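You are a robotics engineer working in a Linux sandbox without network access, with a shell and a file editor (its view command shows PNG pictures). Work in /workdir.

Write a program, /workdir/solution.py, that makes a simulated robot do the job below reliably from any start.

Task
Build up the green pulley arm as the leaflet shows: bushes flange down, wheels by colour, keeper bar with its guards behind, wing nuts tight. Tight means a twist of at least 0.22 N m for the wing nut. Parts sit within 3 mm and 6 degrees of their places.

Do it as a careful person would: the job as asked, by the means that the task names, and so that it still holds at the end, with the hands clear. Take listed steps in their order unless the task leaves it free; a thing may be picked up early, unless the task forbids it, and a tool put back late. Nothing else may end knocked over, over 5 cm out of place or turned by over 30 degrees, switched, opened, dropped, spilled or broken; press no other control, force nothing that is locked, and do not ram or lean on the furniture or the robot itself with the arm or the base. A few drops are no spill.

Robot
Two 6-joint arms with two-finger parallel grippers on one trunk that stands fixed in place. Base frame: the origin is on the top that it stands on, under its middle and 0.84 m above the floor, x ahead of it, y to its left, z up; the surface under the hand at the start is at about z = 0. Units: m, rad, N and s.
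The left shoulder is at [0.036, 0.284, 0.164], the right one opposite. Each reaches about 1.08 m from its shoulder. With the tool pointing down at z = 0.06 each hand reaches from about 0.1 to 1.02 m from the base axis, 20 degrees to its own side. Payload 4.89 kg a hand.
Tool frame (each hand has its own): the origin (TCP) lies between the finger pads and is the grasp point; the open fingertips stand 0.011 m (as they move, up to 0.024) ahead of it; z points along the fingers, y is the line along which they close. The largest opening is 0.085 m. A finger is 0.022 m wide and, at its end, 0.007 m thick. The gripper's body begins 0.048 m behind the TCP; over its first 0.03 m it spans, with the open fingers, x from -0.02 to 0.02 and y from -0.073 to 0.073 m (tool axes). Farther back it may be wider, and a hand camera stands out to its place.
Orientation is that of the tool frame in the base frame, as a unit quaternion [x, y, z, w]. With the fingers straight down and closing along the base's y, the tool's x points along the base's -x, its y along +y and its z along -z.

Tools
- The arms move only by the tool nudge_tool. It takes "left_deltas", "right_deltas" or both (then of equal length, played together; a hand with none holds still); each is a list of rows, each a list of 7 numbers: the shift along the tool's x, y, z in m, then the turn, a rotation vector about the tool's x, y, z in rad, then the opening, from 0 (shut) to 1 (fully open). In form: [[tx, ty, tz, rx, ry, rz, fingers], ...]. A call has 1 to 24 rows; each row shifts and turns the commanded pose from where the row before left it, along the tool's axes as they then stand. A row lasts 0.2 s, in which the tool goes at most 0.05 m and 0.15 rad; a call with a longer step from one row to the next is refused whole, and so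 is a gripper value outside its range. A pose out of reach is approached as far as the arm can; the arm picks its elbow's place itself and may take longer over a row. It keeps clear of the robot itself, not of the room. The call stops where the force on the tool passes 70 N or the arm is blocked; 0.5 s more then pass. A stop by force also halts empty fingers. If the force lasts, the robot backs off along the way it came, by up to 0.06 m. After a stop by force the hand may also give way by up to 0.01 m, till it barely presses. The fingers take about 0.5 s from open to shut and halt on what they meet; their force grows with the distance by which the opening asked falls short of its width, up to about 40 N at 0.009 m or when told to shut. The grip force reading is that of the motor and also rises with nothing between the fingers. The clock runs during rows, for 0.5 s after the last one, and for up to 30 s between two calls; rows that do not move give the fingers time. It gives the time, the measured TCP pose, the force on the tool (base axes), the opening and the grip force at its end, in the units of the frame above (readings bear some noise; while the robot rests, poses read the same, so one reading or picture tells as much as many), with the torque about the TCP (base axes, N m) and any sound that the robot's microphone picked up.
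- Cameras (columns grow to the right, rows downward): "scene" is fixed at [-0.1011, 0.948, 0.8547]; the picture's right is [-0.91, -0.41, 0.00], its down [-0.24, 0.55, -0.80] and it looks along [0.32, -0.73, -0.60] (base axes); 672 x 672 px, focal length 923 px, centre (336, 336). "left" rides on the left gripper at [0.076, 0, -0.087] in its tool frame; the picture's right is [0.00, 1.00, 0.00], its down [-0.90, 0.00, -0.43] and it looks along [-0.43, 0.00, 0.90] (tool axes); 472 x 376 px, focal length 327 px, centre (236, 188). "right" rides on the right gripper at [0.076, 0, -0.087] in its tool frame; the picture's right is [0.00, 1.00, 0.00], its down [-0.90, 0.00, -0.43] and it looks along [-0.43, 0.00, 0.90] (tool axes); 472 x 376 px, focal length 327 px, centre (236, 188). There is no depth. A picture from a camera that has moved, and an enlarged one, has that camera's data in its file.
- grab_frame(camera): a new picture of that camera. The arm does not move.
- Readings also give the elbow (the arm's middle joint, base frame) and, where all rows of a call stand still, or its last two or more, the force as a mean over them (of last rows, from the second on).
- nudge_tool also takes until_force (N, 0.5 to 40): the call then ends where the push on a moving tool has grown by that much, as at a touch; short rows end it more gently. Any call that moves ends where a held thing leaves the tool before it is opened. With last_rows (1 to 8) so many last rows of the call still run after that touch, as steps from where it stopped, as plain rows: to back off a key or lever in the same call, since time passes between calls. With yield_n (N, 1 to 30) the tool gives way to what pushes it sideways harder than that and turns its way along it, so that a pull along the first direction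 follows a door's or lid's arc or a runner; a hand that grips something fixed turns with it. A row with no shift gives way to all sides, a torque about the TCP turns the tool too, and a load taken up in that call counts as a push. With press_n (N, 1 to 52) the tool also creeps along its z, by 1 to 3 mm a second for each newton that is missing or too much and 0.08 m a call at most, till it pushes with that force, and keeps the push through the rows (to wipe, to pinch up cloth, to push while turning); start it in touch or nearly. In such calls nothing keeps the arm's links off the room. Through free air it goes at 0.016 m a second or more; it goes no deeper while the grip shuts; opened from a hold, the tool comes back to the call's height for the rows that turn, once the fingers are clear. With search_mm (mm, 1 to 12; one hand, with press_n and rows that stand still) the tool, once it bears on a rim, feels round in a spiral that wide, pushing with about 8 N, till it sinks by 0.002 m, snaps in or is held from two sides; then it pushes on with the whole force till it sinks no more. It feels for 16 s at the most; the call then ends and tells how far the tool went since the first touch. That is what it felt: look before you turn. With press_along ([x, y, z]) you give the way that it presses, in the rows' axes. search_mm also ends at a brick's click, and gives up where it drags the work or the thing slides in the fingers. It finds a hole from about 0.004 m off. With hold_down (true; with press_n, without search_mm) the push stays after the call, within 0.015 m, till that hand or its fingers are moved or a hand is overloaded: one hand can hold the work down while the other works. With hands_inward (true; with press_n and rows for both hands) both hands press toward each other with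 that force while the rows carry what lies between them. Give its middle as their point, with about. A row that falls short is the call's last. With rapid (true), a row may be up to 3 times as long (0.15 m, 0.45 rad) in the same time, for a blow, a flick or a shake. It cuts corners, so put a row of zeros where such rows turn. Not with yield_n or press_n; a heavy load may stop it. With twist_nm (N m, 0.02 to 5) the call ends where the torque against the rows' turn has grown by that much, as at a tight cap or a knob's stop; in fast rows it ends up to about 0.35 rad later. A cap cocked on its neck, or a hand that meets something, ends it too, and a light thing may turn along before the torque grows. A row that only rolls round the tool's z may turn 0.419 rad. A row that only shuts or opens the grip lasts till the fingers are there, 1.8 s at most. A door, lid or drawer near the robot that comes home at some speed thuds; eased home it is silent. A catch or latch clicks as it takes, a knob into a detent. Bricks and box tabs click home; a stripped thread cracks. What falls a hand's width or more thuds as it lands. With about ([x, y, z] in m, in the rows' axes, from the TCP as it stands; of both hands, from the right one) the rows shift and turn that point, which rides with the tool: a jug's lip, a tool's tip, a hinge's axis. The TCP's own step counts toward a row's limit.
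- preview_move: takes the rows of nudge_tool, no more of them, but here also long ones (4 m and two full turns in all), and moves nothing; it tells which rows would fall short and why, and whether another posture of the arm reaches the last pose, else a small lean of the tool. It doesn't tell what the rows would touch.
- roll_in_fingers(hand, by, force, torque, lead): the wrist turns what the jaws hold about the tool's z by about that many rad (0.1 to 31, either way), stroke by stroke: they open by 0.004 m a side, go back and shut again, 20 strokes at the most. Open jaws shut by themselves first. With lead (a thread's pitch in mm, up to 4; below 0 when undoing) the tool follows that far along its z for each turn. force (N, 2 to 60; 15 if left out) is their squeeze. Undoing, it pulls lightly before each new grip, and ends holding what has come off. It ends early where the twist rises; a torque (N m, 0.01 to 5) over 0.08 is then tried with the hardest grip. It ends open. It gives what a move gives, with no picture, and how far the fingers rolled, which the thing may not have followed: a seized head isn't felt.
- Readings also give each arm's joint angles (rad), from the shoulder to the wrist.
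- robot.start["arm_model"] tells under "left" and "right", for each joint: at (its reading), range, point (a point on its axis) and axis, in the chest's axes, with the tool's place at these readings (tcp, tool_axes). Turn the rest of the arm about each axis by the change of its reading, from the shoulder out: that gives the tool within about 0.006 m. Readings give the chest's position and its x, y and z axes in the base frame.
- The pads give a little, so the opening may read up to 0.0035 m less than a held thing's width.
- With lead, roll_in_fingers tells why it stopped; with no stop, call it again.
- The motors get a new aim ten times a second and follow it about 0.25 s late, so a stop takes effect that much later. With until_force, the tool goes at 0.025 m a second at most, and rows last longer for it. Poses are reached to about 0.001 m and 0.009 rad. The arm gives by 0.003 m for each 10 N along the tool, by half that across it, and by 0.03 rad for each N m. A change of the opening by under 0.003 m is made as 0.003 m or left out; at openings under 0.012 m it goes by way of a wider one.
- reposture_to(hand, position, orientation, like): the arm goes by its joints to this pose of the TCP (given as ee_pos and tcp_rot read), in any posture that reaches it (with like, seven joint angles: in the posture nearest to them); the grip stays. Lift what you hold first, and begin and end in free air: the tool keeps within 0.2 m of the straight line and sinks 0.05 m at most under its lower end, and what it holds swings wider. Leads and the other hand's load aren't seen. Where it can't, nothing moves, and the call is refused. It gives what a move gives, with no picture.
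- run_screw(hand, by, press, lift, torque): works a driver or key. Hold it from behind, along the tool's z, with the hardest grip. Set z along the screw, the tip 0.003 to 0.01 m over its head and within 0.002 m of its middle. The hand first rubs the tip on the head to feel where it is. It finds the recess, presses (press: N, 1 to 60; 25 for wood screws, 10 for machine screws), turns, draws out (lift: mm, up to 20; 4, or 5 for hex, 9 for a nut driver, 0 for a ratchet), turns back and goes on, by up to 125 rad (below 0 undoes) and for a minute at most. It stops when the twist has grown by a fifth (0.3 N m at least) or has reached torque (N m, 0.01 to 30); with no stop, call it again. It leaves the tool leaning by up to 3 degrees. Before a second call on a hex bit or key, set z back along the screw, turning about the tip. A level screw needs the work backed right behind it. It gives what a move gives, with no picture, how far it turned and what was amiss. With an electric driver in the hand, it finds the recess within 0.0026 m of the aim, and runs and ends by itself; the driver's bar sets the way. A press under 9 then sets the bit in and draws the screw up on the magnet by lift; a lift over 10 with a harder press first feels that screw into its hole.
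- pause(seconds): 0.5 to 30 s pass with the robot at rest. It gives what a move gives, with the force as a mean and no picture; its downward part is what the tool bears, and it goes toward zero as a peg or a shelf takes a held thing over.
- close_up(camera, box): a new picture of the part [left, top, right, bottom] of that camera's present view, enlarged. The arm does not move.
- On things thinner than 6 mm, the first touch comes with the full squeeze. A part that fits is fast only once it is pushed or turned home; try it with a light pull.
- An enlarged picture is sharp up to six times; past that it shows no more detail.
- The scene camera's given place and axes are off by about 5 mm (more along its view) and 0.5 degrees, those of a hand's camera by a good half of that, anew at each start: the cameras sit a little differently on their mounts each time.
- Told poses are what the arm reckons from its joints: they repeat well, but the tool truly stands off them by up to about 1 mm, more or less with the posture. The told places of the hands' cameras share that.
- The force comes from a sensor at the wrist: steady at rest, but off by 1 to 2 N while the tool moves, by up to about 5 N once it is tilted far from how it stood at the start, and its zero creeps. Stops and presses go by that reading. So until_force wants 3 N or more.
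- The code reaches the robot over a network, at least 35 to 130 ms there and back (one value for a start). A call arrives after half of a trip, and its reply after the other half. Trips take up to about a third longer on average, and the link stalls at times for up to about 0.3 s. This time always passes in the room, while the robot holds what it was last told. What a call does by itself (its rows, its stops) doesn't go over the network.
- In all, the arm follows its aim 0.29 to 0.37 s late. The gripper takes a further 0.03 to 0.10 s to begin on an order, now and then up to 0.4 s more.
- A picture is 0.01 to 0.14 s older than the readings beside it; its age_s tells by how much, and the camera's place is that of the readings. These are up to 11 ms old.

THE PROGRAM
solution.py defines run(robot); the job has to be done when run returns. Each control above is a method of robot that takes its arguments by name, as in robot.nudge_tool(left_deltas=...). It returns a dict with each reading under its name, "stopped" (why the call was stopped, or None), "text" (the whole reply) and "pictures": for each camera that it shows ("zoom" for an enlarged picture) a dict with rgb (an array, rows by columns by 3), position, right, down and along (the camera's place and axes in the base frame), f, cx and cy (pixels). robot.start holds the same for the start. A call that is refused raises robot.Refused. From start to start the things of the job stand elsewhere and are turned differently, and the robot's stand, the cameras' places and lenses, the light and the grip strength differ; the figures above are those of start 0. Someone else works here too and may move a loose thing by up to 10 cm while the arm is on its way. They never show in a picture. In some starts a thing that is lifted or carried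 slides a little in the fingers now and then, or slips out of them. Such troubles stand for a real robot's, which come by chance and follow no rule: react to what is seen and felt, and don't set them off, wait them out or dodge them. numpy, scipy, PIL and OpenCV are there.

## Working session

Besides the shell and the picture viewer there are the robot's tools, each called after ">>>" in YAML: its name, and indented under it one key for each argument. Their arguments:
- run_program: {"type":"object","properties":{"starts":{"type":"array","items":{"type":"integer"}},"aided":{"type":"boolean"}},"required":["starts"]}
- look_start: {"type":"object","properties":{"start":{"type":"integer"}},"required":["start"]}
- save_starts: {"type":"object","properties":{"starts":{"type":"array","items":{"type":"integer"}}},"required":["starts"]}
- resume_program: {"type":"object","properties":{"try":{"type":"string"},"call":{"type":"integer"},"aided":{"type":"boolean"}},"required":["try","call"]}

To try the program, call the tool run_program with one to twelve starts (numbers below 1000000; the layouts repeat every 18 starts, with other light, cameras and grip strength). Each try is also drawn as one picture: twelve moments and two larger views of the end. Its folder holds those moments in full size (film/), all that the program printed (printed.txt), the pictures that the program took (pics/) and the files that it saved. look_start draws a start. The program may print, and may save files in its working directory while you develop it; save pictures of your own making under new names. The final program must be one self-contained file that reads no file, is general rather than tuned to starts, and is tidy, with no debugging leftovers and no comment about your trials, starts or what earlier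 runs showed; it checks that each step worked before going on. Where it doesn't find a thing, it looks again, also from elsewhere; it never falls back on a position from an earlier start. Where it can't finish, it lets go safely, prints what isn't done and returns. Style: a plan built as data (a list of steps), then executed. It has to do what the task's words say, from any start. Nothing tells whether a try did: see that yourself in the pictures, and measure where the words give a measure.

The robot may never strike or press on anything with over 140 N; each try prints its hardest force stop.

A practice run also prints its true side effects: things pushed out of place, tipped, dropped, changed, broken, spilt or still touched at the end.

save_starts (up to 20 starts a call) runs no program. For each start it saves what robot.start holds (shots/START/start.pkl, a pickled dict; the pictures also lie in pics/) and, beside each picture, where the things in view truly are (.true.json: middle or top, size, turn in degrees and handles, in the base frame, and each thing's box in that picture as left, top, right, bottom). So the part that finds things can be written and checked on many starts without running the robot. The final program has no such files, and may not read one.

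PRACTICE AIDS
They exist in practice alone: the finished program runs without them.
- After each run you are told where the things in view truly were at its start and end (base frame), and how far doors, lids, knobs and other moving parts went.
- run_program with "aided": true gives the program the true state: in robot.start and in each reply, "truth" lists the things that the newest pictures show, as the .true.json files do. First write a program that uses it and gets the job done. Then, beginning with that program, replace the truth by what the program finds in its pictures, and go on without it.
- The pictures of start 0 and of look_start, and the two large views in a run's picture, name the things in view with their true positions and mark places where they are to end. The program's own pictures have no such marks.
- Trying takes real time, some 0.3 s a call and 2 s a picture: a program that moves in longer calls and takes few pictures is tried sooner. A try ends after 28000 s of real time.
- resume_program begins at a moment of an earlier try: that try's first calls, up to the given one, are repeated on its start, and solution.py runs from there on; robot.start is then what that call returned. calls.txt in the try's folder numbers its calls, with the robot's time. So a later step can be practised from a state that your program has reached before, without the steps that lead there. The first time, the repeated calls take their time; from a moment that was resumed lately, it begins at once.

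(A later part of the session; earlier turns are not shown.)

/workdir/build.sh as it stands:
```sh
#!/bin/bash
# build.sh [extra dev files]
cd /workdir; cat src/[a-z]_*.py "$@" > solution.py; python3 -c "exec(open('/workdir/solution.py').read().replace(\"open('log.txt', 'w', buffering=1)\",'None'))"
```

```bash
cd /workdir && cat src/f_job.py
```

```text
# ---------------------------------------------------------------- the job

TRAVEL = 0.125  # TCP height at which the fingers and their load clear the tray and the arm
ABOVE_ALL = 0.29  # and at which they clear what stands round the work
BESIDE = np.array([0.04, 0.0, 0.0])  # from a thing to the TCP, for a steep view of it past the fingers
SURVEYS = [(0.36, 0.02, 0.45), (0.30, 0.04, 0.45), (0.33, -0.12, 0.29), (0.33, 0.18, 0.29),
           (0.25, -0.12, 0.29), (0.25, 0.18, 0.29)]
PROPPED, FALLEN = 0.12, 0.8  # the tilts from which on a part counts as such
PINCH_PLAY = 9 * MM  # by which the fingers open wider than what they are to pinch
TIGHT = 0.38  # N m: well over what is asked, and well under what would drag the pulley arm round
STROKE_END = -1.15  # the wrist's roll at the end of a half turn; it leaves room for the tightening


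@dataclass
class Load:
    """A part in the fingers."""
    kind: Kind
    width: float
    taken_at: Pose  # where the tool took it
    pose: Pose = None  # in the tool's frame


class Job:
    def __init__(self, robot):
        self.hand, self.other = Hand(robot, "right"), Hand(robot, "left")
        self.arm = None  # pose of the pulley arm: x from its wall plate to its free end
        self.studs = []  # the studs' tops
        self.ground = None  # opposite corners of the patch of bench that the arm and its parts take up
        self.colours = None  # of the wheels, from the wall plate on
        self.begun = set()  # (kind, station) of the parts that the hand has set about
        self.fitted = set()  # and of those that are home
        self.seen = []  # (kind, colour, point) of the loose parts
        self.clearings = []  # (kind, point) of the flat places from which parts were taken
        self.failed_grips = []  # (point, yaw)
        self.held = None  # the Load that the hand carries
        self.unloaded = 0.0  # what the push last read in free air

    # ---- getting about

    def on_ground(self, point):
        return self.ground is None or np.all((self.ground[0] < point[:2]) & (point[:2] < self.ground[1]))

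    def travel(self, point, R=DOWN, z=TRAVEL, rest=2):
        """Goes over a point. If that is off the known ground, it comes to it from above."""
        target = Pose(at_height(point, z), R)
        if z >= ABOVE_ALL or self.on_ground(target.p) or self.on_ground(target.p - BESIDE):
            self.hand.rise(min(z, TRAVEL))
            return self.hand.move(target, rest=rest)
        self.hand.rise(ABOVE_ALL)
        self.hand.move(Pose(at_height(point, ABOVE_ALL), R))
        self.hand.descend(target, rest)

    def overview(self, place):
        if not self.held:
            self.hand.opening = FULL_OPENING
        self.travel(place, pointing(0, (0, 0.22, 0)), place[2])
        view = self.hand.look()
        return view, TopView(view, 18 * MM, self.hand.fingers())

    def clear_hands(self):
        """Lifts both hands. The idle arm rears up and turns inward, which takes its shoulder out of the way."""
        self.other.rise(0.55)
        self.other.move(Pose(np.array([0.36, 0.05, 0.95]), rz(-0.6) @ ry(-1.4) @ DOWN))
        self.hand.rise(0.42)

    def withdraw(self):
        self.hand.rise(TRAVEL)
        self.hand.move(Pose(np.array([0.35, -0.1, 0.35]), DOWN))

    def let_go(self):
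        """Puts back what the hand carries, or else opens it where it is, and lifts it."""
        hand, held, self.held = self.hand, self.held, None
        if held and hand.width > 2 * MM:
            self.travel(held.taken_at.p, held.taken_at.R, rest=0)
            hand.feel(-UP * TRAVEL, 5, 2.5 * MM)
            self.note(held.kind, held.taken_at.p)
        if hand.opening == 0:
            hand.set_jaws(min(hand.width + 16 * MM, FULL_OPENING))
        if hand.pose.p[2] < 0.06:
            hand.shift(-hand.pose.R[:, 2] * 0.04, 0.01)
        hand.rise(TRAVEL)

    # ---- finding things

    def note(self, kind, point, colour=None):
        self.forget(point)
        self.seen.append((kind, colour, at_height(point, max(point[2], 0.014))))

    def forget(self, point):
        self.seen = [note for note in self.seen if level_gap(note[2], point) > 0.02]

    def free_place(self, kind):
        """The flat place nearest to the middle of the work that has room for a part, or None."""
        places = [point for former, point in self.clearings if (former is WHEELS or kind is not WHEELS)
                  and all(level_gap(point, note[2]) > 0.045 for note in self.seen)]
        return min(places, key=lambda point: level_gap(point, self.arm.p), default=None)

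    def arm_model(self):
        return pulley_arm(sum(kind is WHEELS for kind, _ in self.fitted), (BARS, 1) in self.fitted)

    def find_arm(self):
        """Finds the pulley arm by its colour or, where parts cover that, round where it last stood."""
        model = self.arm_model()

        def sightings():
            for place in SURVEYS[1:] + SURVEYS[:1]:
                view, top = self.overview(place)
                yield recognise_strip(top, top.green(), model, 0)
                if self.arm:
                    poses = [Pose(self.arm.p, rz(0.025 * k) @ self.arm.R) for k in range(-20, 21)]
                    yield fit(view, model, poses, level_grid(0.11, 3 * MM), [0.01, 0.01, 0.002, 0, 0, 0.05], 2 * MM,
                              keep=8)

        best = best_of(sightings(), SURE)
        if best.score < LIKELY:
            raise Setback("the pulley arm was not found")
        self.arm = Pose(at_height(best.pose.p, 0), best.pose.R)
        self.studs = [self.arm.place([x * MM, 0, STUD_TOP]) for x in STATIONS]

    def on_a_stud(self, view, point):
        """Whether what a view shows at the point may be a stud, or a part that is on one."""
        return any(level_gap(view.on_level(view.project(point), z), top) < 12 * MM
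                   for top in self.studs for z in (0.03, 0.045, 0.06))

    def look_for(self, kind, point, radius, floors):
        """The pose of a loose part of that kind near the point, or None, and the enlarged view that shows it."""
        view = self.hand.look_at(point, kind.field)
        found = recognise(view, kind, point, radius, floors)
        usual = self.on_ground(found.pose.p) and found.pose.p[2] < 0.02
        loose = all(level_gap(found.pose.p, top) > 12 * MM for top in self.studs)
        return found.pose if loose and found.score > (LIKELY if usual else CLEAR) else None, view

    def survey(self, place, kind, count, floors=FLOORS[:1]):
        """Notes the loose parts of a kind that show from a place, until count of them are noted."""
        view, top = self.overview(place)
        spots = {BUSHES: top.bushes, WHEELS: top.wheels, NUTS: top.nuts}[kind]()
        spots = [point for point in spots if not self.on_a_stud(view, point)]
        likeliest = [point for point in spots if self.on_ground(point)][:10]
        found = []
        for point in likeliest + [point for point in spots if not self.on_ground(point)][:10]:
            if len(found) == count:
                break
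            if any(level_gap(point, known) < 0.02 for _, _, known in found):
                continue
            part, close = self.look_for(kind, point, 14 * MM, floors)
            if part:
                found.append((kind, wheel_colour(close, part) if kind is WHEELS else None, part.place([0, 0, 0.01])))
        self.seen = [note for note in self.seen if note[0] is not kind] + found

    def find_part(self, kind, colour, near, count):
        """A loose part's pose and the close view that shows it. count: how many of its kind are loose."""
        for tries, place in enumerate([None] + SURVEYS):
            if place:
                self.survey(place, kind, count, FLOORS[:tries])
            points = [point for sort, tint, point in self.seen if sort is kind and colour in (None, tint)]
            for point in sorted(points, key=lambda point: level_gap(point, near) + len(self.failed_yaws(point))):
                self.hand.opening = kind.width + kind.play
                self.travel(point + BESIDE)
                self.forget(point)
                part, view = self.look_for(kind, point, 18 * MM, FLOORS)
                if part and (colour is None or wheel_colour(view, part) == colour):
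                    self.note(kind, part.place([0, 0, 0.01]), colour)
                    return part, view
        raise Setback(f"no loose {colour + ' ' if colour else ''}{kind.name} was found")

    def find_bar(self):
        for place in SURVEYS:
            _, top = self.overview(place)
            found = best_of((recognise_strip(top, top.black(), BAR, *rest) for rest in BAR_RESTS), SURE)
            if found.score > FAINT:
                self.hand.opening = BARS.width + BARS.play
                self.travel(found.pose.p, pointing(heading(found.pose.R[:, 0])), 0.16)
                poses = [Pose(found.pose.p + UP * rise, found.pose.R @ ry(pitch) @ rx(roll)) for rise, pitch, roll
                         in product((0, -6 * MM, 6 * MM), (0, -0.06, 0.06), (0, -0.15, 0.15))]
                found = fit(self.hand.look(), BAR, poses, level_grid(0.015, 1 * MM),
                            [0.01, 0.01, 0.01, 0.1, 0.1, 0.05], 0.8 * MM, self.hand.fingers(), keep=8)
                if found.score > LIKELY:
                    return found.pose
        raise Setback("the keeper bar was not found")

    def measure_stud(self, station):
        """Measures a stud's top from where the hand is. Tells whether it stands where it was thought to."""
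        expected = self.studs[station]
        found = fit(self.hand.look_at(expected, 0.04), STUD_END, [Pose(expected, UPRIGHT)],
                    level_grid(6 * MM, 0.3 * MM), [0.01, 0.01, 0, 0, 0, 0], 0.25 * MM)
        if found.score > LIKELY:
            self.studs[station] = found.pose.p
        return found.score > LIKELY

    def measure_held(self):
        """The pose of the carried part in the tool's frame."""
        hand, kind, expected = self.hand, self.held.kind, self.held.pose
        if not hand.holds(self.held.width):
            raise Setback(f"the {kind.name} is no longer in the fingers")
        tool, pivot = hand.pose, np.array([0, 0, 0.018])
        view = hand.look() if kind is BARS else hand.look_at((tool @ expected).place([0, 0, 0.01]), 0.7 * kind.field)

        def slid_by(steps, radius):
            tilts = np.arange(-steps, steps + 1) * 0.06
            spins = tilts[::2] if kind is NUTS else [0]
            poses = [tool @ Pose(pivot - ry(tilt) @ pivot, ry(tilt)) @ expected @ Pose(np.zeros(3), rz(spin))
                     for tilt in tilts for spin in spins]
            shifts = level_grid(radius, 0.6 * MM)[:, [0, 2, 1]] @ tool.R.T
            return fit(view, kind.model, poses, shifts, [0.005] * 3 + [0.05] * 3, 0.4 * MM, hand.fingers(), keep=5)

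        best = best_of((slid_by(*scope) for scope in ((0, 3 * MM), (8, 10 * MM))), SURE)
        if best.score > FAINT:
            self.held.pose = tool.inverse() @ best.pose
        return self.held.pose

    def seen_on_stud(self, kind, station):
        """Looks at a stud, and returns the pose of the part of that kind on it, or None."""
        place = self.studs[station]
        self.travel(place + BESIDE)
        if kind is BARS:
            view, origin, attitudes = self.hand.look(), self.arm_middle().p, [self.arm_middle().R]
        else:
            view, origin = self.hand.look_at(at_height(place, kind.seat + 0.012), 0.7 * kind.field), place
            attitudes = [pose.R for pose in kind.standing]
        heights = np.arange(kind.seat - 2 * MM, STUD_TOP + 2 * MM, 0.8 * MM)
        shifts = np.vstack([level_grid(1.8 * MM, 0.6 * MM) + UP * (z - kind.seat) for z in heights])
        screens = self.hand.fingers() + [face_planes(stud(0) * MM + at_height(top, 0)) for top in self.studs]
        found = fit(view, kind.model, [Pose(at_height(origin, kind.seat), R) for R in attitudes], shifts,
                    [0.003] * 3 + [0.03] * 3, 0.4 * MM, screens)
        return found.pose if found.score > FAINT else None

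    def arm_middle(self):
        """The middle of the row of studs, and its direction, as last measured."""
        return Pose(np.mean(self.studs, axis=0), rz(heading(self.studs[-1] - self.studs[0])))

    # ---- preparing

    def take_stock(self):
        """Finds the wheels. With the pulley arm they mark out the ground where the hand has room."""
        wheels = {}
        for place in SURVEYS:
            self.survey(place, WHEELS, len(self.colours))
            wheels.update({colour: point for _, colour, point in self.seen})
            if len(wheels) == len(self.colours):
                points = np.array([*self.studs, *wheels.values()])[:, :2]
                self.ground = (points.min(axis=0) - 0.05, points.max(axis=0) + 0.05)
                return
        raise Setback("the four wheels were not found")

    def calibrate(self):
        """Finds how the camera sits on its mount, from several views of one wheel."""
        hand = self.hand
        wheel, _ = self.find_part(WHEELS, None, self.arm.p + [0, 0.1, 0], 4)
        top = wheel.place([0, 0, 16 * MM])
        hand.opening = FULL_OPENING
        views = []
        for offset, yaw, lean in (((0.03, 0.05, 0.13), 0, 0), ((0, 0, 0.07), 1.5, 0), ((0, 0, 0.07), 0, 0.3),
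                                  ((0, 0, 0.07), -1.5, 0), ((0, 0, 0.07), 0, -0.45), ((0, -0.04, 0.19), 0, 0)):
            hand.move(Pose(top + ry(lean) @ offset, pointing(yaw, (0, lean, 0))), rest=2)
            views.append(hand.look_at(top, 0.095))
        lens, centre, ring = hand.lens, wheel.p, circle(0.025, 16 * MM)

        def misses(values):
            for view in views:
                view.correct(values[:7])
            return np.concatenate([((view.project(ring + values[7:]) - uv) / view.scale(centre)).ravel()
                                   for view, uv in zip(views, seen)])

        usual = np.array([0.003] * 3 + [0.006] * 3 + [0.004])
        for radius in (12 * MM, 2 * MM):
            fits = [fit(view, WHEEL, [Pose(centre, UPRIGHT)], level_grid(radius, 0.6 * MM), [0.01] * 3 + [0] * 3,
                        0.6 * MM) for view in views]
            seen = [view.project(ring + found.pose.p) for view, found in zip(views, fits)]
            values = least_squares(lambda x: np.r_[misses(x) / (0.4 * MM), x[:7] / usual], np.r_[lens, centre],
                                   x_scale=MM).x
            worst = np.abs(misses(values)).max()
            lens, centre = values[:7], values[7:]
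        if worst > 0.8 * MM or min(found.score for found in fits) < LIKELY:
            raise Setback("the views of the wheel do not agree")
        hand.lens = lens
        self.note(WHEELS, top, wheel_colour(views[0], Pose(centre, UPRIGHT)))

    def read_leaflet(self):
        hand, readings = self.hand, []
        for ahead, aside, lean in ((0.13, -0.1, -0.55), (0.1, 0.0, -0.6), (0.1, -0.2, -0.6), (0.13, -0.1, -0.3)):
            hand.move(Pose(at_height(self.arm.p + [ahead, aside, 0], 0.34), pointing(0, (0, lean, 0))), rest=1)
< truncated lines 283-345 >
...  hand.move(hand.pose.shifted(-unit(way) * lengthening))
        if (point - hand.pose.p) @ unit(way) > leeway:
            raise Setback(f"the fingers met something on their way to the {kind.name}")
        hand.set_jaws(0)

    def now_holds(self, load):
        self.forget(self.failed_grips.pop()[0])
        self.held = load

    def take(self, kind, part, yaw, spot=None, width=None):
        """Grips a part from above and lifts it. spot, width: where on it, if not round its middle."""
        hand, R = self.hand, pointing(yaw)
        spot, width = spot or (0, 0, kind.tip_level), width or kind.width
        self.failed_grips.append((part.p, yaw))
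        hand.opening = width + kind.play
        self.travel(part.place(spot), R, rest=0)
        hand.descend(Pose(at_height(part.place(spot), max(part.p[2] + 0.06, 0.075)), R), rest=2)
        view = hand.look() if kind is BARS else hand.look_at(part.place([0, 0, 0.01]), 0.7 * kind.field)
        again = fit(view, kind.model, [part], level_grid(5 * MM, 0.6 * MM), [0.005, 0.005, 0.001, 0, 0, 0.05],
                    0.5 * MM, hand.fingers())
        if again.score < LIKELY:
            raise Setback(f"the {kind.name} is no longer where it was")
        part = again.pose
        grip = part.place(spot) + UP * fingertips(width)
        hand.descend(Pose(grip + UP * 0.028, R), rest=1)
        self.reach(kind, at_height(hand.pose.p, grip[2]), width, kind.leeway)
        if not hand.holds(width):
            raise Setback(f"the fingers did not close on the {kind.name}")
        in_tool = hand.pose.inverse() @ part
        self.now_holds(Load(kind, width, hand.pose, in_tool.shifted(in_tool.place(spot) * [0, -1, 0])))
        if kind in (BUSHES, WHEELS) and part.p[2] < 0.01:
            self.clearings.append((kind, part.p))
        hand.move(hand.pose.shifted(UP * 0.02), pace=0.01)

    def take_bar(self):
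        """Takes the keeper bar across its middle or, if it lies askew or that has failed, by one of its guards."""
        bar = self.find_bar()
        along, failures = heading(bar.R[:, 0]), len(self.failed_yaws(bar.p))
        if bar.tilt < PROPPED and not failures:
            return self.take(BARS, bar, wrap(along + math.pi / 2, math.pi) - math.pi / 2)
        guard = sorted(STATIONS, key=abs)[failures % len(STATIONS)]
        self.take(BARS, bar, along + math.pi / 2, (guard * MM, 27 * MM, -3 * MM), 12 * MM)

    def carry_to(self, kind, place, R):
        """Draws a pinched part out and sets it down at the place, with the tool in the attitude R."""
        hand = self.hand
        taken_at, back = hand.pose, -hand.pose.R[:, 2]
        if self.caught(back) or hand.feel(back * 0.06, 4, 3 * MM):
            hand.feel(taken_at.p - hand.pose.p, 8, 3 * MM)
            raise Setback(f"the {kind.name} does not come free")
        self.now_holds(Load(kind, hand.width, taken_at))
        self.travel(place, pointing(lean_and_yaw(R)[1]), rest=0)
        hand.move(Pose(at_height(place - R[:, 2] * 0.02, 0.1), R))
        hand.descend(hand.pose.shifted(-UP * 0.04), rest=2)
        if hand.width < 2 * MM:
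            raise Setback(f"the {kind.name} is no longer in the fingers")
        hand.feel(-UP * 0.06, 4, 1.5 * MM)
        self.held = None
        hand.set_jaws(hand.width + 10 * MM)
        hand.move(hand.pose.shifted(UP * 0.04), pace=0.01)
        hand.rise(TRAVEL)
        self.note(kind, place)

    def stand_up(self, kind, part, place):
        """Takes a fallen bush or wheel across its axis, swings it nearly upright and sets it down at the place."""
        hand = self.hand
        centre, yaw = part.place([0, 0, kind.lying_grip]), heading(-part.R[:, 2])
        bearing = hand.bearing(centre)
        R = pointing(bearing + np.clip(wrap(yaw - bearing), -ROLL_RANGE, ROLL_RANGE))
        self.failed_grips.append((part.p, yaw))
        hand.opening = kind.width + 6 * MM
        self.travel(centre, R, rest=0)
        hand.align(Pose(centre + UP * (fingertips(hand.opening) + kind.width / 2 + 3 * MM), R))
        self.reach(kind, hand.pose.p + UP * (centre[2] - 9 * MM - hand.tip_height), kind.width, 9 * MM)
        if not hand.holds(kind.width):
            raise Setback(f"the fingers did not close on the fallen {kind.name}")
        self.carry_to(kind, place, pointing(math.pi / 2, (-1.05, 0, 0)))

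    def tip_up(self, nut):
        """Rolls a fallen nut onto its base: the shut fingers bear on its hub and draw it back.
        Returns where it should then stand."""
        hand, axis = self.hand, nut.R[:, 2]
        back, beyond = -unit(at_height(axis, 0)), nut.tilt - math.pi / 2  # beyond: if it rests on its wing tips
        spot = nut.p + unit(UP - axis[2] * axis) * NUTS.width / 2 - back * 5.8 * MM
        R = pointing(wrap(heading(back) + math.pi / 2, math.pi))
        hand.opening = 0
        self.travel(spot, R, rest=0)
        hand.descend(Pose(spot + UP * (fingertips(0) + 10 * MM), R), rest=1)
        if not hand.feel(-UP * 14 * MM, 4, 1 * MM):
            raise Setback("the fallen wing nut is no longer where it was")
        hand.shift(-UP * (2 + 4 * beyond) * MM, 1 * MM)
        hand.shift(back * (23 + 18 * beyond) * MM, 1.5 * MM)
        hand.shift(UP * 0.02, 5 * MM)
        landing = nut.p + back * (8 + 9 * beyond) * MM
        self.forget(nut.p)
        self.note(NUTS, landing)
        return landing

    def move_out(self, kind, part, view, place):
        """Pinches a part that is propped up or hemmed in, and carries it to the place."""
        hand = self.hand
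        grip, width = self.best_pinch(kind, part, view)
        self.failed_grips.append((part.p, lean_and_yaw(grip.R)[1]))
        hand.opening = width + PINCH_PLAY
        before = grip.shifted(-grip.R[:, 2] * 0.035)
        self.travel(grip.p - grip.R[:, 2] * 0.08, grip.R, max(TRAVEL, grip.p[2] + 0.08), rest=0)
        hand.descend(grip.shifted(-grip.R[:, 2] * 0.08))
        hand.descend(before, rest=1)
        self.reach(kind, grip.p, width, 12 * MM)
        if not 3 * MM < hand.width < width + 4 * MM:
            raise Setback(f"the fingers did not close on the {kind.name}")
        self.carry_to(kind, place + at_height(part.R[:, 2], 0) * 14 * MM, grip.R)

    def awkward(self, kind, part):
        """Whether a part had better be moved to a flat, open place first."""
        along, across, _ = self.arm.inverse().place(part.p)
        by_the_arm = abs(across) < 0.07 and -0.27 < along < 0.2
        in_the_open = any(level_gap(part.p, point) < 0.02 for _, point in self.clearings)
        return (by_the_arm or bool(self.failed_yaws(part.p)) or PROPPED < part.tilt < FALLEN
                or kind is NUTS and part.tilt > FALLEN and not in_the_open)

    def fetch(self, kind, station):
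        """Finds a part for the station and takes it, the right way up."""
        if kind is BARS:
            return self.take_bar()
        colour, near = self.colours[station] if kind is WHEELS else None, self.studs[station]
        for _ in range(6):
            part, view = self.find_part(kind, colour, near, len(STATIONS) - station)
            place = self.free_place(kind)
            near = part.p if place is None else place
            if place is not None and self.awkward(kind, part):
                self.move_out(kind, part, view, near)
            elif part.tilt < FALLEN:
                return self.take(kind, part, self.grip_yaw(kind, part, view))
            elif kind is NUTS:
                near = self.tip_up(part)
            else:
                self.stand_up(kind, part, near)
        raise Setback(f"the {kind.name} could not be set upright")

    # ---- fitting parts

    def hold_over(self, kind, station, yaw=None):
        """Brings the carried part in line with its stud or studs, just over their tops."""
        hand = self.hand
        for last in (False, True):
            if kind is BARS:
                row = self.arm_middle()
                R = pointing(lean_and_yaw(row.R @ self.held.pose.R.T)[1])
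                self.travel(self.studs[station] + R @ [-0.05, 0.035 * R[:, 1] @ row.R[:, 1], 0], R)
            else:
                self.travel(self.studs[station] + BESIDE)
            before = self.studs[station]
            if self.measure_stud(station):
                break
            if last:
                raise Setback("the stud was not found")
            self.find_arm()
        held = self.measure_held()
        if kind is BARS:
            target = row.shifted(self.studs[station] - before)
        else:
            swing = np.cross((DOWN @ held.R)[:, 2], UP)
            R = turn(unit(swing) * math.asin(np.linalg.norm(swing))) @ DOWN @ held.R
            target = Pose(self.studs[station], rz(yaw or 0) @ R)
        tool = target.shifted(UP * 3 * MM) @ held.inverse()
        hand.move(Pose(at_height(tool.p, TRAVEL), tool.R))
        hand.align(tool)
        self.unloaded = hand.push
        return held

    def caught(self, way=UP):
        """Tries with a light pull whether the part in the fingers holds on to something."""
        for _ in range(2):
            self.hand.shift(way * 4 * MM, 1 * MM, rest=2)
            if self.hand.push < self.unloaded - 3.5:
                self.hand.shift(-way * 3 * MM, 1 * MM)
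                return True
        return False

    def slide_on(self, kind, station):
        """Lowers the carried part over its stud as far as it goes lightly, and lets go of it."""
        hand = self.hand
        for depth in (9 * MM, 9 * MM, 3.5 * MM):
            held = self.hold_over(kind, station)
            hand.feel(-UP * 9 * MM, 5, 1.2 * MM)
            if (hand.pose @ held).p[2] > STUD_TOP - 1.5 * MM:
                continue
            borne = hand.feel(UP * (kind.seat - 5 * MM - (hand.pose @ held).p[2]), 11, 2 * MM)
            underside = (hand.pose @ held).p[2]
            if underside < STUD_TOP - depth and (borne or underside > kind.seat - 3.5 * MM) or self.caught():
                hand.set_jaws(self.held.width + kind.play)
                self.held = None
                return hand.rise(TRAVEL)
        raise Setback(f"the {kind.name} does not go over the stud")

    def press_home(self, kind, station):
        """Presses a part down with the fingertips, to either side of the stud."""
        hand = self.hand
        middle = self.arm_middle()
        place = middle.p if kind is BARS else self.studs[station]
        R = pointing(heading(middle.R[:, 0]) + math.pi / 2)
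        hand.opening = kind.press_gap
        self.travel(place, R, rest=1)
        hand.align(Pose(at_height(place, STUD_TOP + 8 * MM + fingertips(kind.press_gap)), R))
        face = kind.seat + kind.press_face
        hand.feel(UP * (face - 2 * MM - hand.tip_height), 5, 2.5 * MM)
        for _ in range(14):
            hand.shift(-UP * 3.9 * MM, 1 * MM)
            if hand.push > (20 if hand.tip_height < face + 0.3 * MM else 48):
                break
        hand.shift(UP * 0.015, 3 * MM)
        hand.rise(TRAVEL)

    def resume(self, kind, station):
        """The pose of a part that an earlier attempt has left on its stud, or None."""
        if (kind, station) not in self.begun:
            self.begun.add((kind, station))
            return None
        part = self.seen_on_stud(kind, station)
        if part is None and not self.measure_stud(station):
            self.find_arm()
            part = self.seen_on_stud(kind, station)
        return part

    def fit_part(self, kind, station):
        """Sees to it that the part is on its stud and home."""
        part = self.resume(kind, station)
        if part is None:
            self.fetch(kind, station)
            self.slide_on(kind, station)
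            part = self.seen_on_stud(kind, station)
        if part is not None and (kind is WHEELS or part.p[2] > kind.seat + 1.8 * MM):
            self.press_home(kind, station)
            part = self.seen_on_stud(kind, station)
        if part is None or part.p[2] > kind.seat + 2.8 * MM:
            raise Setback(f"the {kind.name} is not home")
        self.fitted.add((kind, station))

    def start_thread(self, station):
        """Sets the carried nut on its stud and turns it until a light pull shows that the thread has taken."""
        hand = self.hand
        for _ in range(3):
            held = self.hold_over(NUTS, station, hand.bearing(self.studs[station]) + 2.75)
            if not hand.feel(-UP * 7 * MM, 4, 1 * MM):
                continue
            step = hand.row(rotation=hand.pose.R.T @ -UP * ROW_TURN)
            hand.send([step] * round((hand.roll - STROKE_END) / ROW_TURN), press_n=5, about=[float(v) for v in held.p])
            if self.caught():
                self.held = None
                hand.set_jaws(0.05)
                return lean_and_yaw(hand.pose.R)[1]
        raise Setback("the wing nut's thread does not take")

    def wind_tight(self, at_rest):
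        """Turns the gripped nut on in small steps, until two in a row have met the full twist, or one much more."""
        hand, twists = self.hand, [0.0, 0.0]
        while min(twists[-2:]) < TIGHT and twists[-1] < 1.35 * TIGHT:
            if hand.roll < 0.08 - ROLL_RANGE or len(twists) > 26:
                raise Setback("the wing nut is not tight yet")
            hand.send(hand.roll_rows(0.08, 0.04))
            twists.append(hand.twist - at_rest)

    def screw_down(self, station, wings):
        """Runs a started nut down in half turns and tightens it. wings: the heading of its wings."""
        hand, place = self.hand, self.studs[station]
        lowest = hand.bearing(place) + STROKE_END + 0.3
        hand.opening = 0.05
        grip = Pose(at_height(place, NUTS.seat + 3.5 * MM + fingertips(NUTS.width)),
                    pointing(lowest + (wings - lowest) % math.pi))
        if level_gap(hand.pose.p, place) > 5 * MM:
            self.travel(place, grip.R, rest=0)
        else:
            hand.send(hand.roll_rows(-2.9))
        hand.align(grip)
        for _ in range(20):
            at_rest = hand.twist
            hand.set_jaws(0)
            if not hand.holds(NUTS.width):
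                raise Setback("the fingers did not close on the wing nut's hub")
            if hand.send(hand.roll_rows(hand.roll - STROKE_END), twist_nm=0.12):
                self.wind_tight(at_rest)
                hand.set_jaws(0.05)
                return hand.rise(TRAVEL)
            hand.opening = 0.05
            hand.send([hand.row()] + hand.roll_rows(-math.pi))
        raise Setback("the wing nut does not get tight")

    def fit_nut(self, station):
        nut = self.resume(NUTS, station)
        if nut is None:
            self.fetch(NUTS, station)
            self.screw_down(station, self.start_thread(station))
        else:
            self.screw_down(station, heading(nut.R[:, 0]))
        nut = self.seen_on_stud(NUTS, station)
        if nut is None or nut.p[2] > NUTS.seat + 4 * MM:
            raise Setback("the wing nut is not down on the bar")
```

```bash
cd /workdir && cat dev/hooks.py && ./build.sh dev/hooks.py && wc -l solution.py && sed -n 283,346p src/f_job.py
```

```text
# ================= development hooks =================
import pickle as _pk, traceback as _tb, time as _tm
np.set_printoptions(suppress=True, linewidth=250, precision=1)
_log = open('log.txt', 'w', buffering=1); _fits = []; _TR = {}; _S = {'n': 0, 't': 0, 'truth': None}
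def _w(*a): print(f"{_S['t']:6.1f} #{_S['n']}", *a, file=_log)
_NAMES = {id(v): k for k, v in list(globals().items()) if isinstance(v, Model)}
class _Robot:
    def __init__(s, r): s._r = r; s.start = r.start; s.Refused = r.Refused
    def __getattr__(s, name):
        def call(**kw):
            out = getattr(s._r, name)(**kw); _S['n'] += 1; _S['t'] = out.get('time_s', _S['t'])
            if out.get('truth'): _S['truth'] = _TR[_S['n']] = out['truth']
            for p in out.get('pictures', {}).values(): p['n'] = _S['n']
            if 'right_ee_pos' in out and 'left_deltas' not in kw:
                R = Rotation.from_quat(out['right_tcp_rot']).as_matrix(); lean, yaw = lean_and_yaw(R)
                import inspect
                who = [f.function for f in inspect.stack()[1:7] if f.function not in ('send', '_dsend', 'run', '_run')][:3]
                snd = [l for l in out['text'].split('\n') if any(k in l for k in ('sound', 'heard', 'thud', 'crack', 'click'))]
                _w('/'.join(who), {k: v for k, v in kw.items() if k not in ('right_deltas', 'about', 'seconds')} or '', 'p', np.array(out['right_ee_pos']) * 1000,
                   f"ln {np.degrees(lean[:2])} yw {math.degrees(yaw):.1f} j {out['right_joint angles'][6]:.2f} F", out['right_contact_force'], 'Tz', out['right_torque'][2], f"w {out['right_width']*1000:.1f}", (out['stopped'] or '')[:75], *snd)
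            return out
        return call
_vi = View.__init__
def _vinit(s, picture, lens): _vi(s, picture, lens); s.n = picture.get('n', 0); s.lens = lens
View.__init__ = _vinit
_fit = fit
def fit(view, model, poses, shifts, freedom, blur=0.5 * MM, screens=(), keep=3):
    import inspect
    f = _fit(view, model, poses, shifts, freedom, blur, screens, keep)
    who = '/'.join([x.function for x in inspect.stack()[1:8] if x.function not in ('<genexpr>', 'fits', 'best_of', 'look_for', 'slid_by', 'sightings', '<listcomp>')][:2])
    _fits.append((view.n, _NAMES.get(id(model), "ARM"), f.pose.p, f.pose.R, f.score, view.lens, list(screens), who))
    _w('  FIT', who, _NAMES.get(id(model), "ARM"), f'{f.score:.2f}', f.pose.p * 1000, f'tilt {math.degrees(f.pose.tilt):.1f} hd {math.degrees(heading(f.pose.R[:, 0])):.1f}')
    return f
def _wrapm(name):
    f = getattr(Job, name)
    def g(s, *a, **k):
        r = f(s, *a, **k)
        if name == 'measure_held': _w('  HELD', r.p * 1000, np.degrees(turn_vector(r.R @ DOWN))[:2] if 0 else np.degrees(r.R[:2, 2]))
        if name == 'grip_yaw': _w('  YAW', round(math.degrees(r)))
        if name == 'best_pinch': _w('  PINCH', r[0].p * 1000, np.degrees(lean_and_yaw(r[0].R)[0][:2]), round(math.degrees(lean_and_yaw(r[0].R)[1])), 'w', round(r[1] * 1000))
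        return r
    setattr(Job, name, g)
for _n in ('measure_held', 'grip_yaw', 'best_pinch'): _wrapm(_n)
_print = print
def print(*a, **k):
    if 'file' not in k: _w('!!', *a); a = (f"[{_S['t']:.0f}s #{_S['n']}]", *a)
    _print(*a, **k)
def _step(name, action):
    def g(job, *a):
        _w('== STEP', name); _S['job'] = job; action(job, *a)
        if action is Job.calibrate: _w('LENS', job.hand.lens * 1000)
        if action is Job.read_leaflet: _w('COLOURS', job.colours)
    return g
PLAN = [(n, _step(n, a), r) for n, a, r in PLAN]
_run = run
def run(robot):
    t0 = _tm.process_time()
    try: _run(_Robot(robot))
    except Exception: _tb.print_exc(); _tb.print_exc(file=_log)
    _pk.dump(_fits, open('fits.pkl', 'wb')); _pk.dump(_TR, open('truth.pkl', 'wb')); _print('time', _S['t'], 'cpu', round(_tm.process_time() - t0))
1509 solution.py
            for across, width in ((0.5, 1), (0.3, 0.55), (0.6, 0.55)):
                readings += wheel_orders(hand.enlarge(hand.size * [across, 0.3], hand.size[0] * width).rgb)
            order = max(readings, key=readings.count, default=None)
            if readings.count(order) >= max(2, 0.75 * len(readings)):
                self.colours = order
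                return
        raise Setback("the order of the wheels could not be read from the leaflet")

    # ---- taking parts

    def failed_yaws(self, place):
        return [yaw for point, yaw in self.failed_grips if level_gap(point, place) < 15 * MM]

    def yaw_cost(self, part, yaw):
        """Speaks for small yaws, and against those at which a grip of this part has failed."""
        return 0.003 * abs(yaw) + sum(math.cos(yaw - failed) ** 8 for failed in self.failed_yaws(part.p))

    def grip_yaw(self, kind, part, view):
        """The yaw at which to take a standing part: along a nut's wings, else where the fingers have most room."""
        if kind is NUTS:
            return wrap(heading(part.R[:, 0]) + 0.5, math.pi) - 0.5
        gap = np.linspace(kind.width / 2 + 2 * MM, (kind.width + kind.play) / 2 + 12 * MM, 9)
        footprint = np.array([(x, side * y, z) for x in np.linspace(-0.013, 0.013, 14) for y in gap
                              for side in (1, -1) for z in (2 * MM, 17 * MM)])
        yaws = np.arange(-7, 5) * math.pi / 12
        crowding = clutter(view, kind.model, part, [part.p + footprint @ rz(yaw).T for yaw in yaws])
        return yaws[np.argmin(crowding + [self.yaw_cost(part, yaw) for yaw in yaws])]

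    def best_pinch(self, kind, part, view):
        """The tool's pose and the width of a pinch that holds a part squarely and keeps clear of other things."""
        corners, body = part.place(kind.model.corners), part.place(kind.model.points[::6])
        if part.tilt < PROPPED:
            corners = corners[corners[:, 2] > corners[:, 2].max() - 8 * MM]
        to_arm, solids = self.arm.inverse(), self.arm_model().solids
        pinches, costs, footprints = [], [], []
        bearing, step = self.hand.bearing(part.p), math.pi / 12
        for yaw in bearing + wrap(heading(part.R[:, 0]) - bearing, step) + np.arange(-10, 11) * step:
            closing = rz(yaw)[:, 1]
            along = corners @ closing
            a, b = (corners[np.abs(along - end) < 0.7 * MM].mean(0) for end in (along.min(), along.max()))
            width, skew = np.ptp(along), 1 - unit(b - a) @ closing
            gripper, tips = (gripper_points(width + PINCH_PLAY, length) for length in (0.075, 0.02))
            for lean, aside in product((0, 0.35, 0.7), (0, 6 * MM, -6 * MM)):
                R = rz(yaw) @ ry(lean) @ DOWN
                grip = Pose((a + b) / 2 + R @ [aside, 0, 4 * MM - fingertips(width)], R)
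                fouled = inside((to_arm @ grip).place(gripper), solids, 2 * MM)
                drawn = np.vstack([body - R[:, 2] * back for back in np.arange(0.015, 0.061, 0.005)])
                hooked = inside(to_arm.place(drawn), solids, 1 * MM).any()
                pinches.append((grip, width))
                footprints.append(grip.place(tips))
                costs.append(3 * skew + 0.05 * lean + 3 * abs(aside) + self.yaw_cost(part, yaw)
                             + hooked + fouled.any() + 10 * fouled.mean())
        return pinches[np.argmin(clutter(view, kind.model, part, footprints) + costs)]

    def reach(self, kind, point, width, leeway):
        """Feels its way to the point, of which it may fall short by the leeway, and closes the fingers.
        At a touch it first backs off if they lengthen much in closing to the width."""
        hand = self.hand
        way = point - hand.pose.p
        self.unloaded = hand.push
        lengthening = fingertips(width) - fingertips(hand.opening)
        if hand.feel(way, 4, 2 * MM) and lengthening > 1.2 * MM:
            hand.move(hand.pose.shifted(-unit(way) * lengthening))
        if (point - hand.pose.p) @ unit(way) > leeway:
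```

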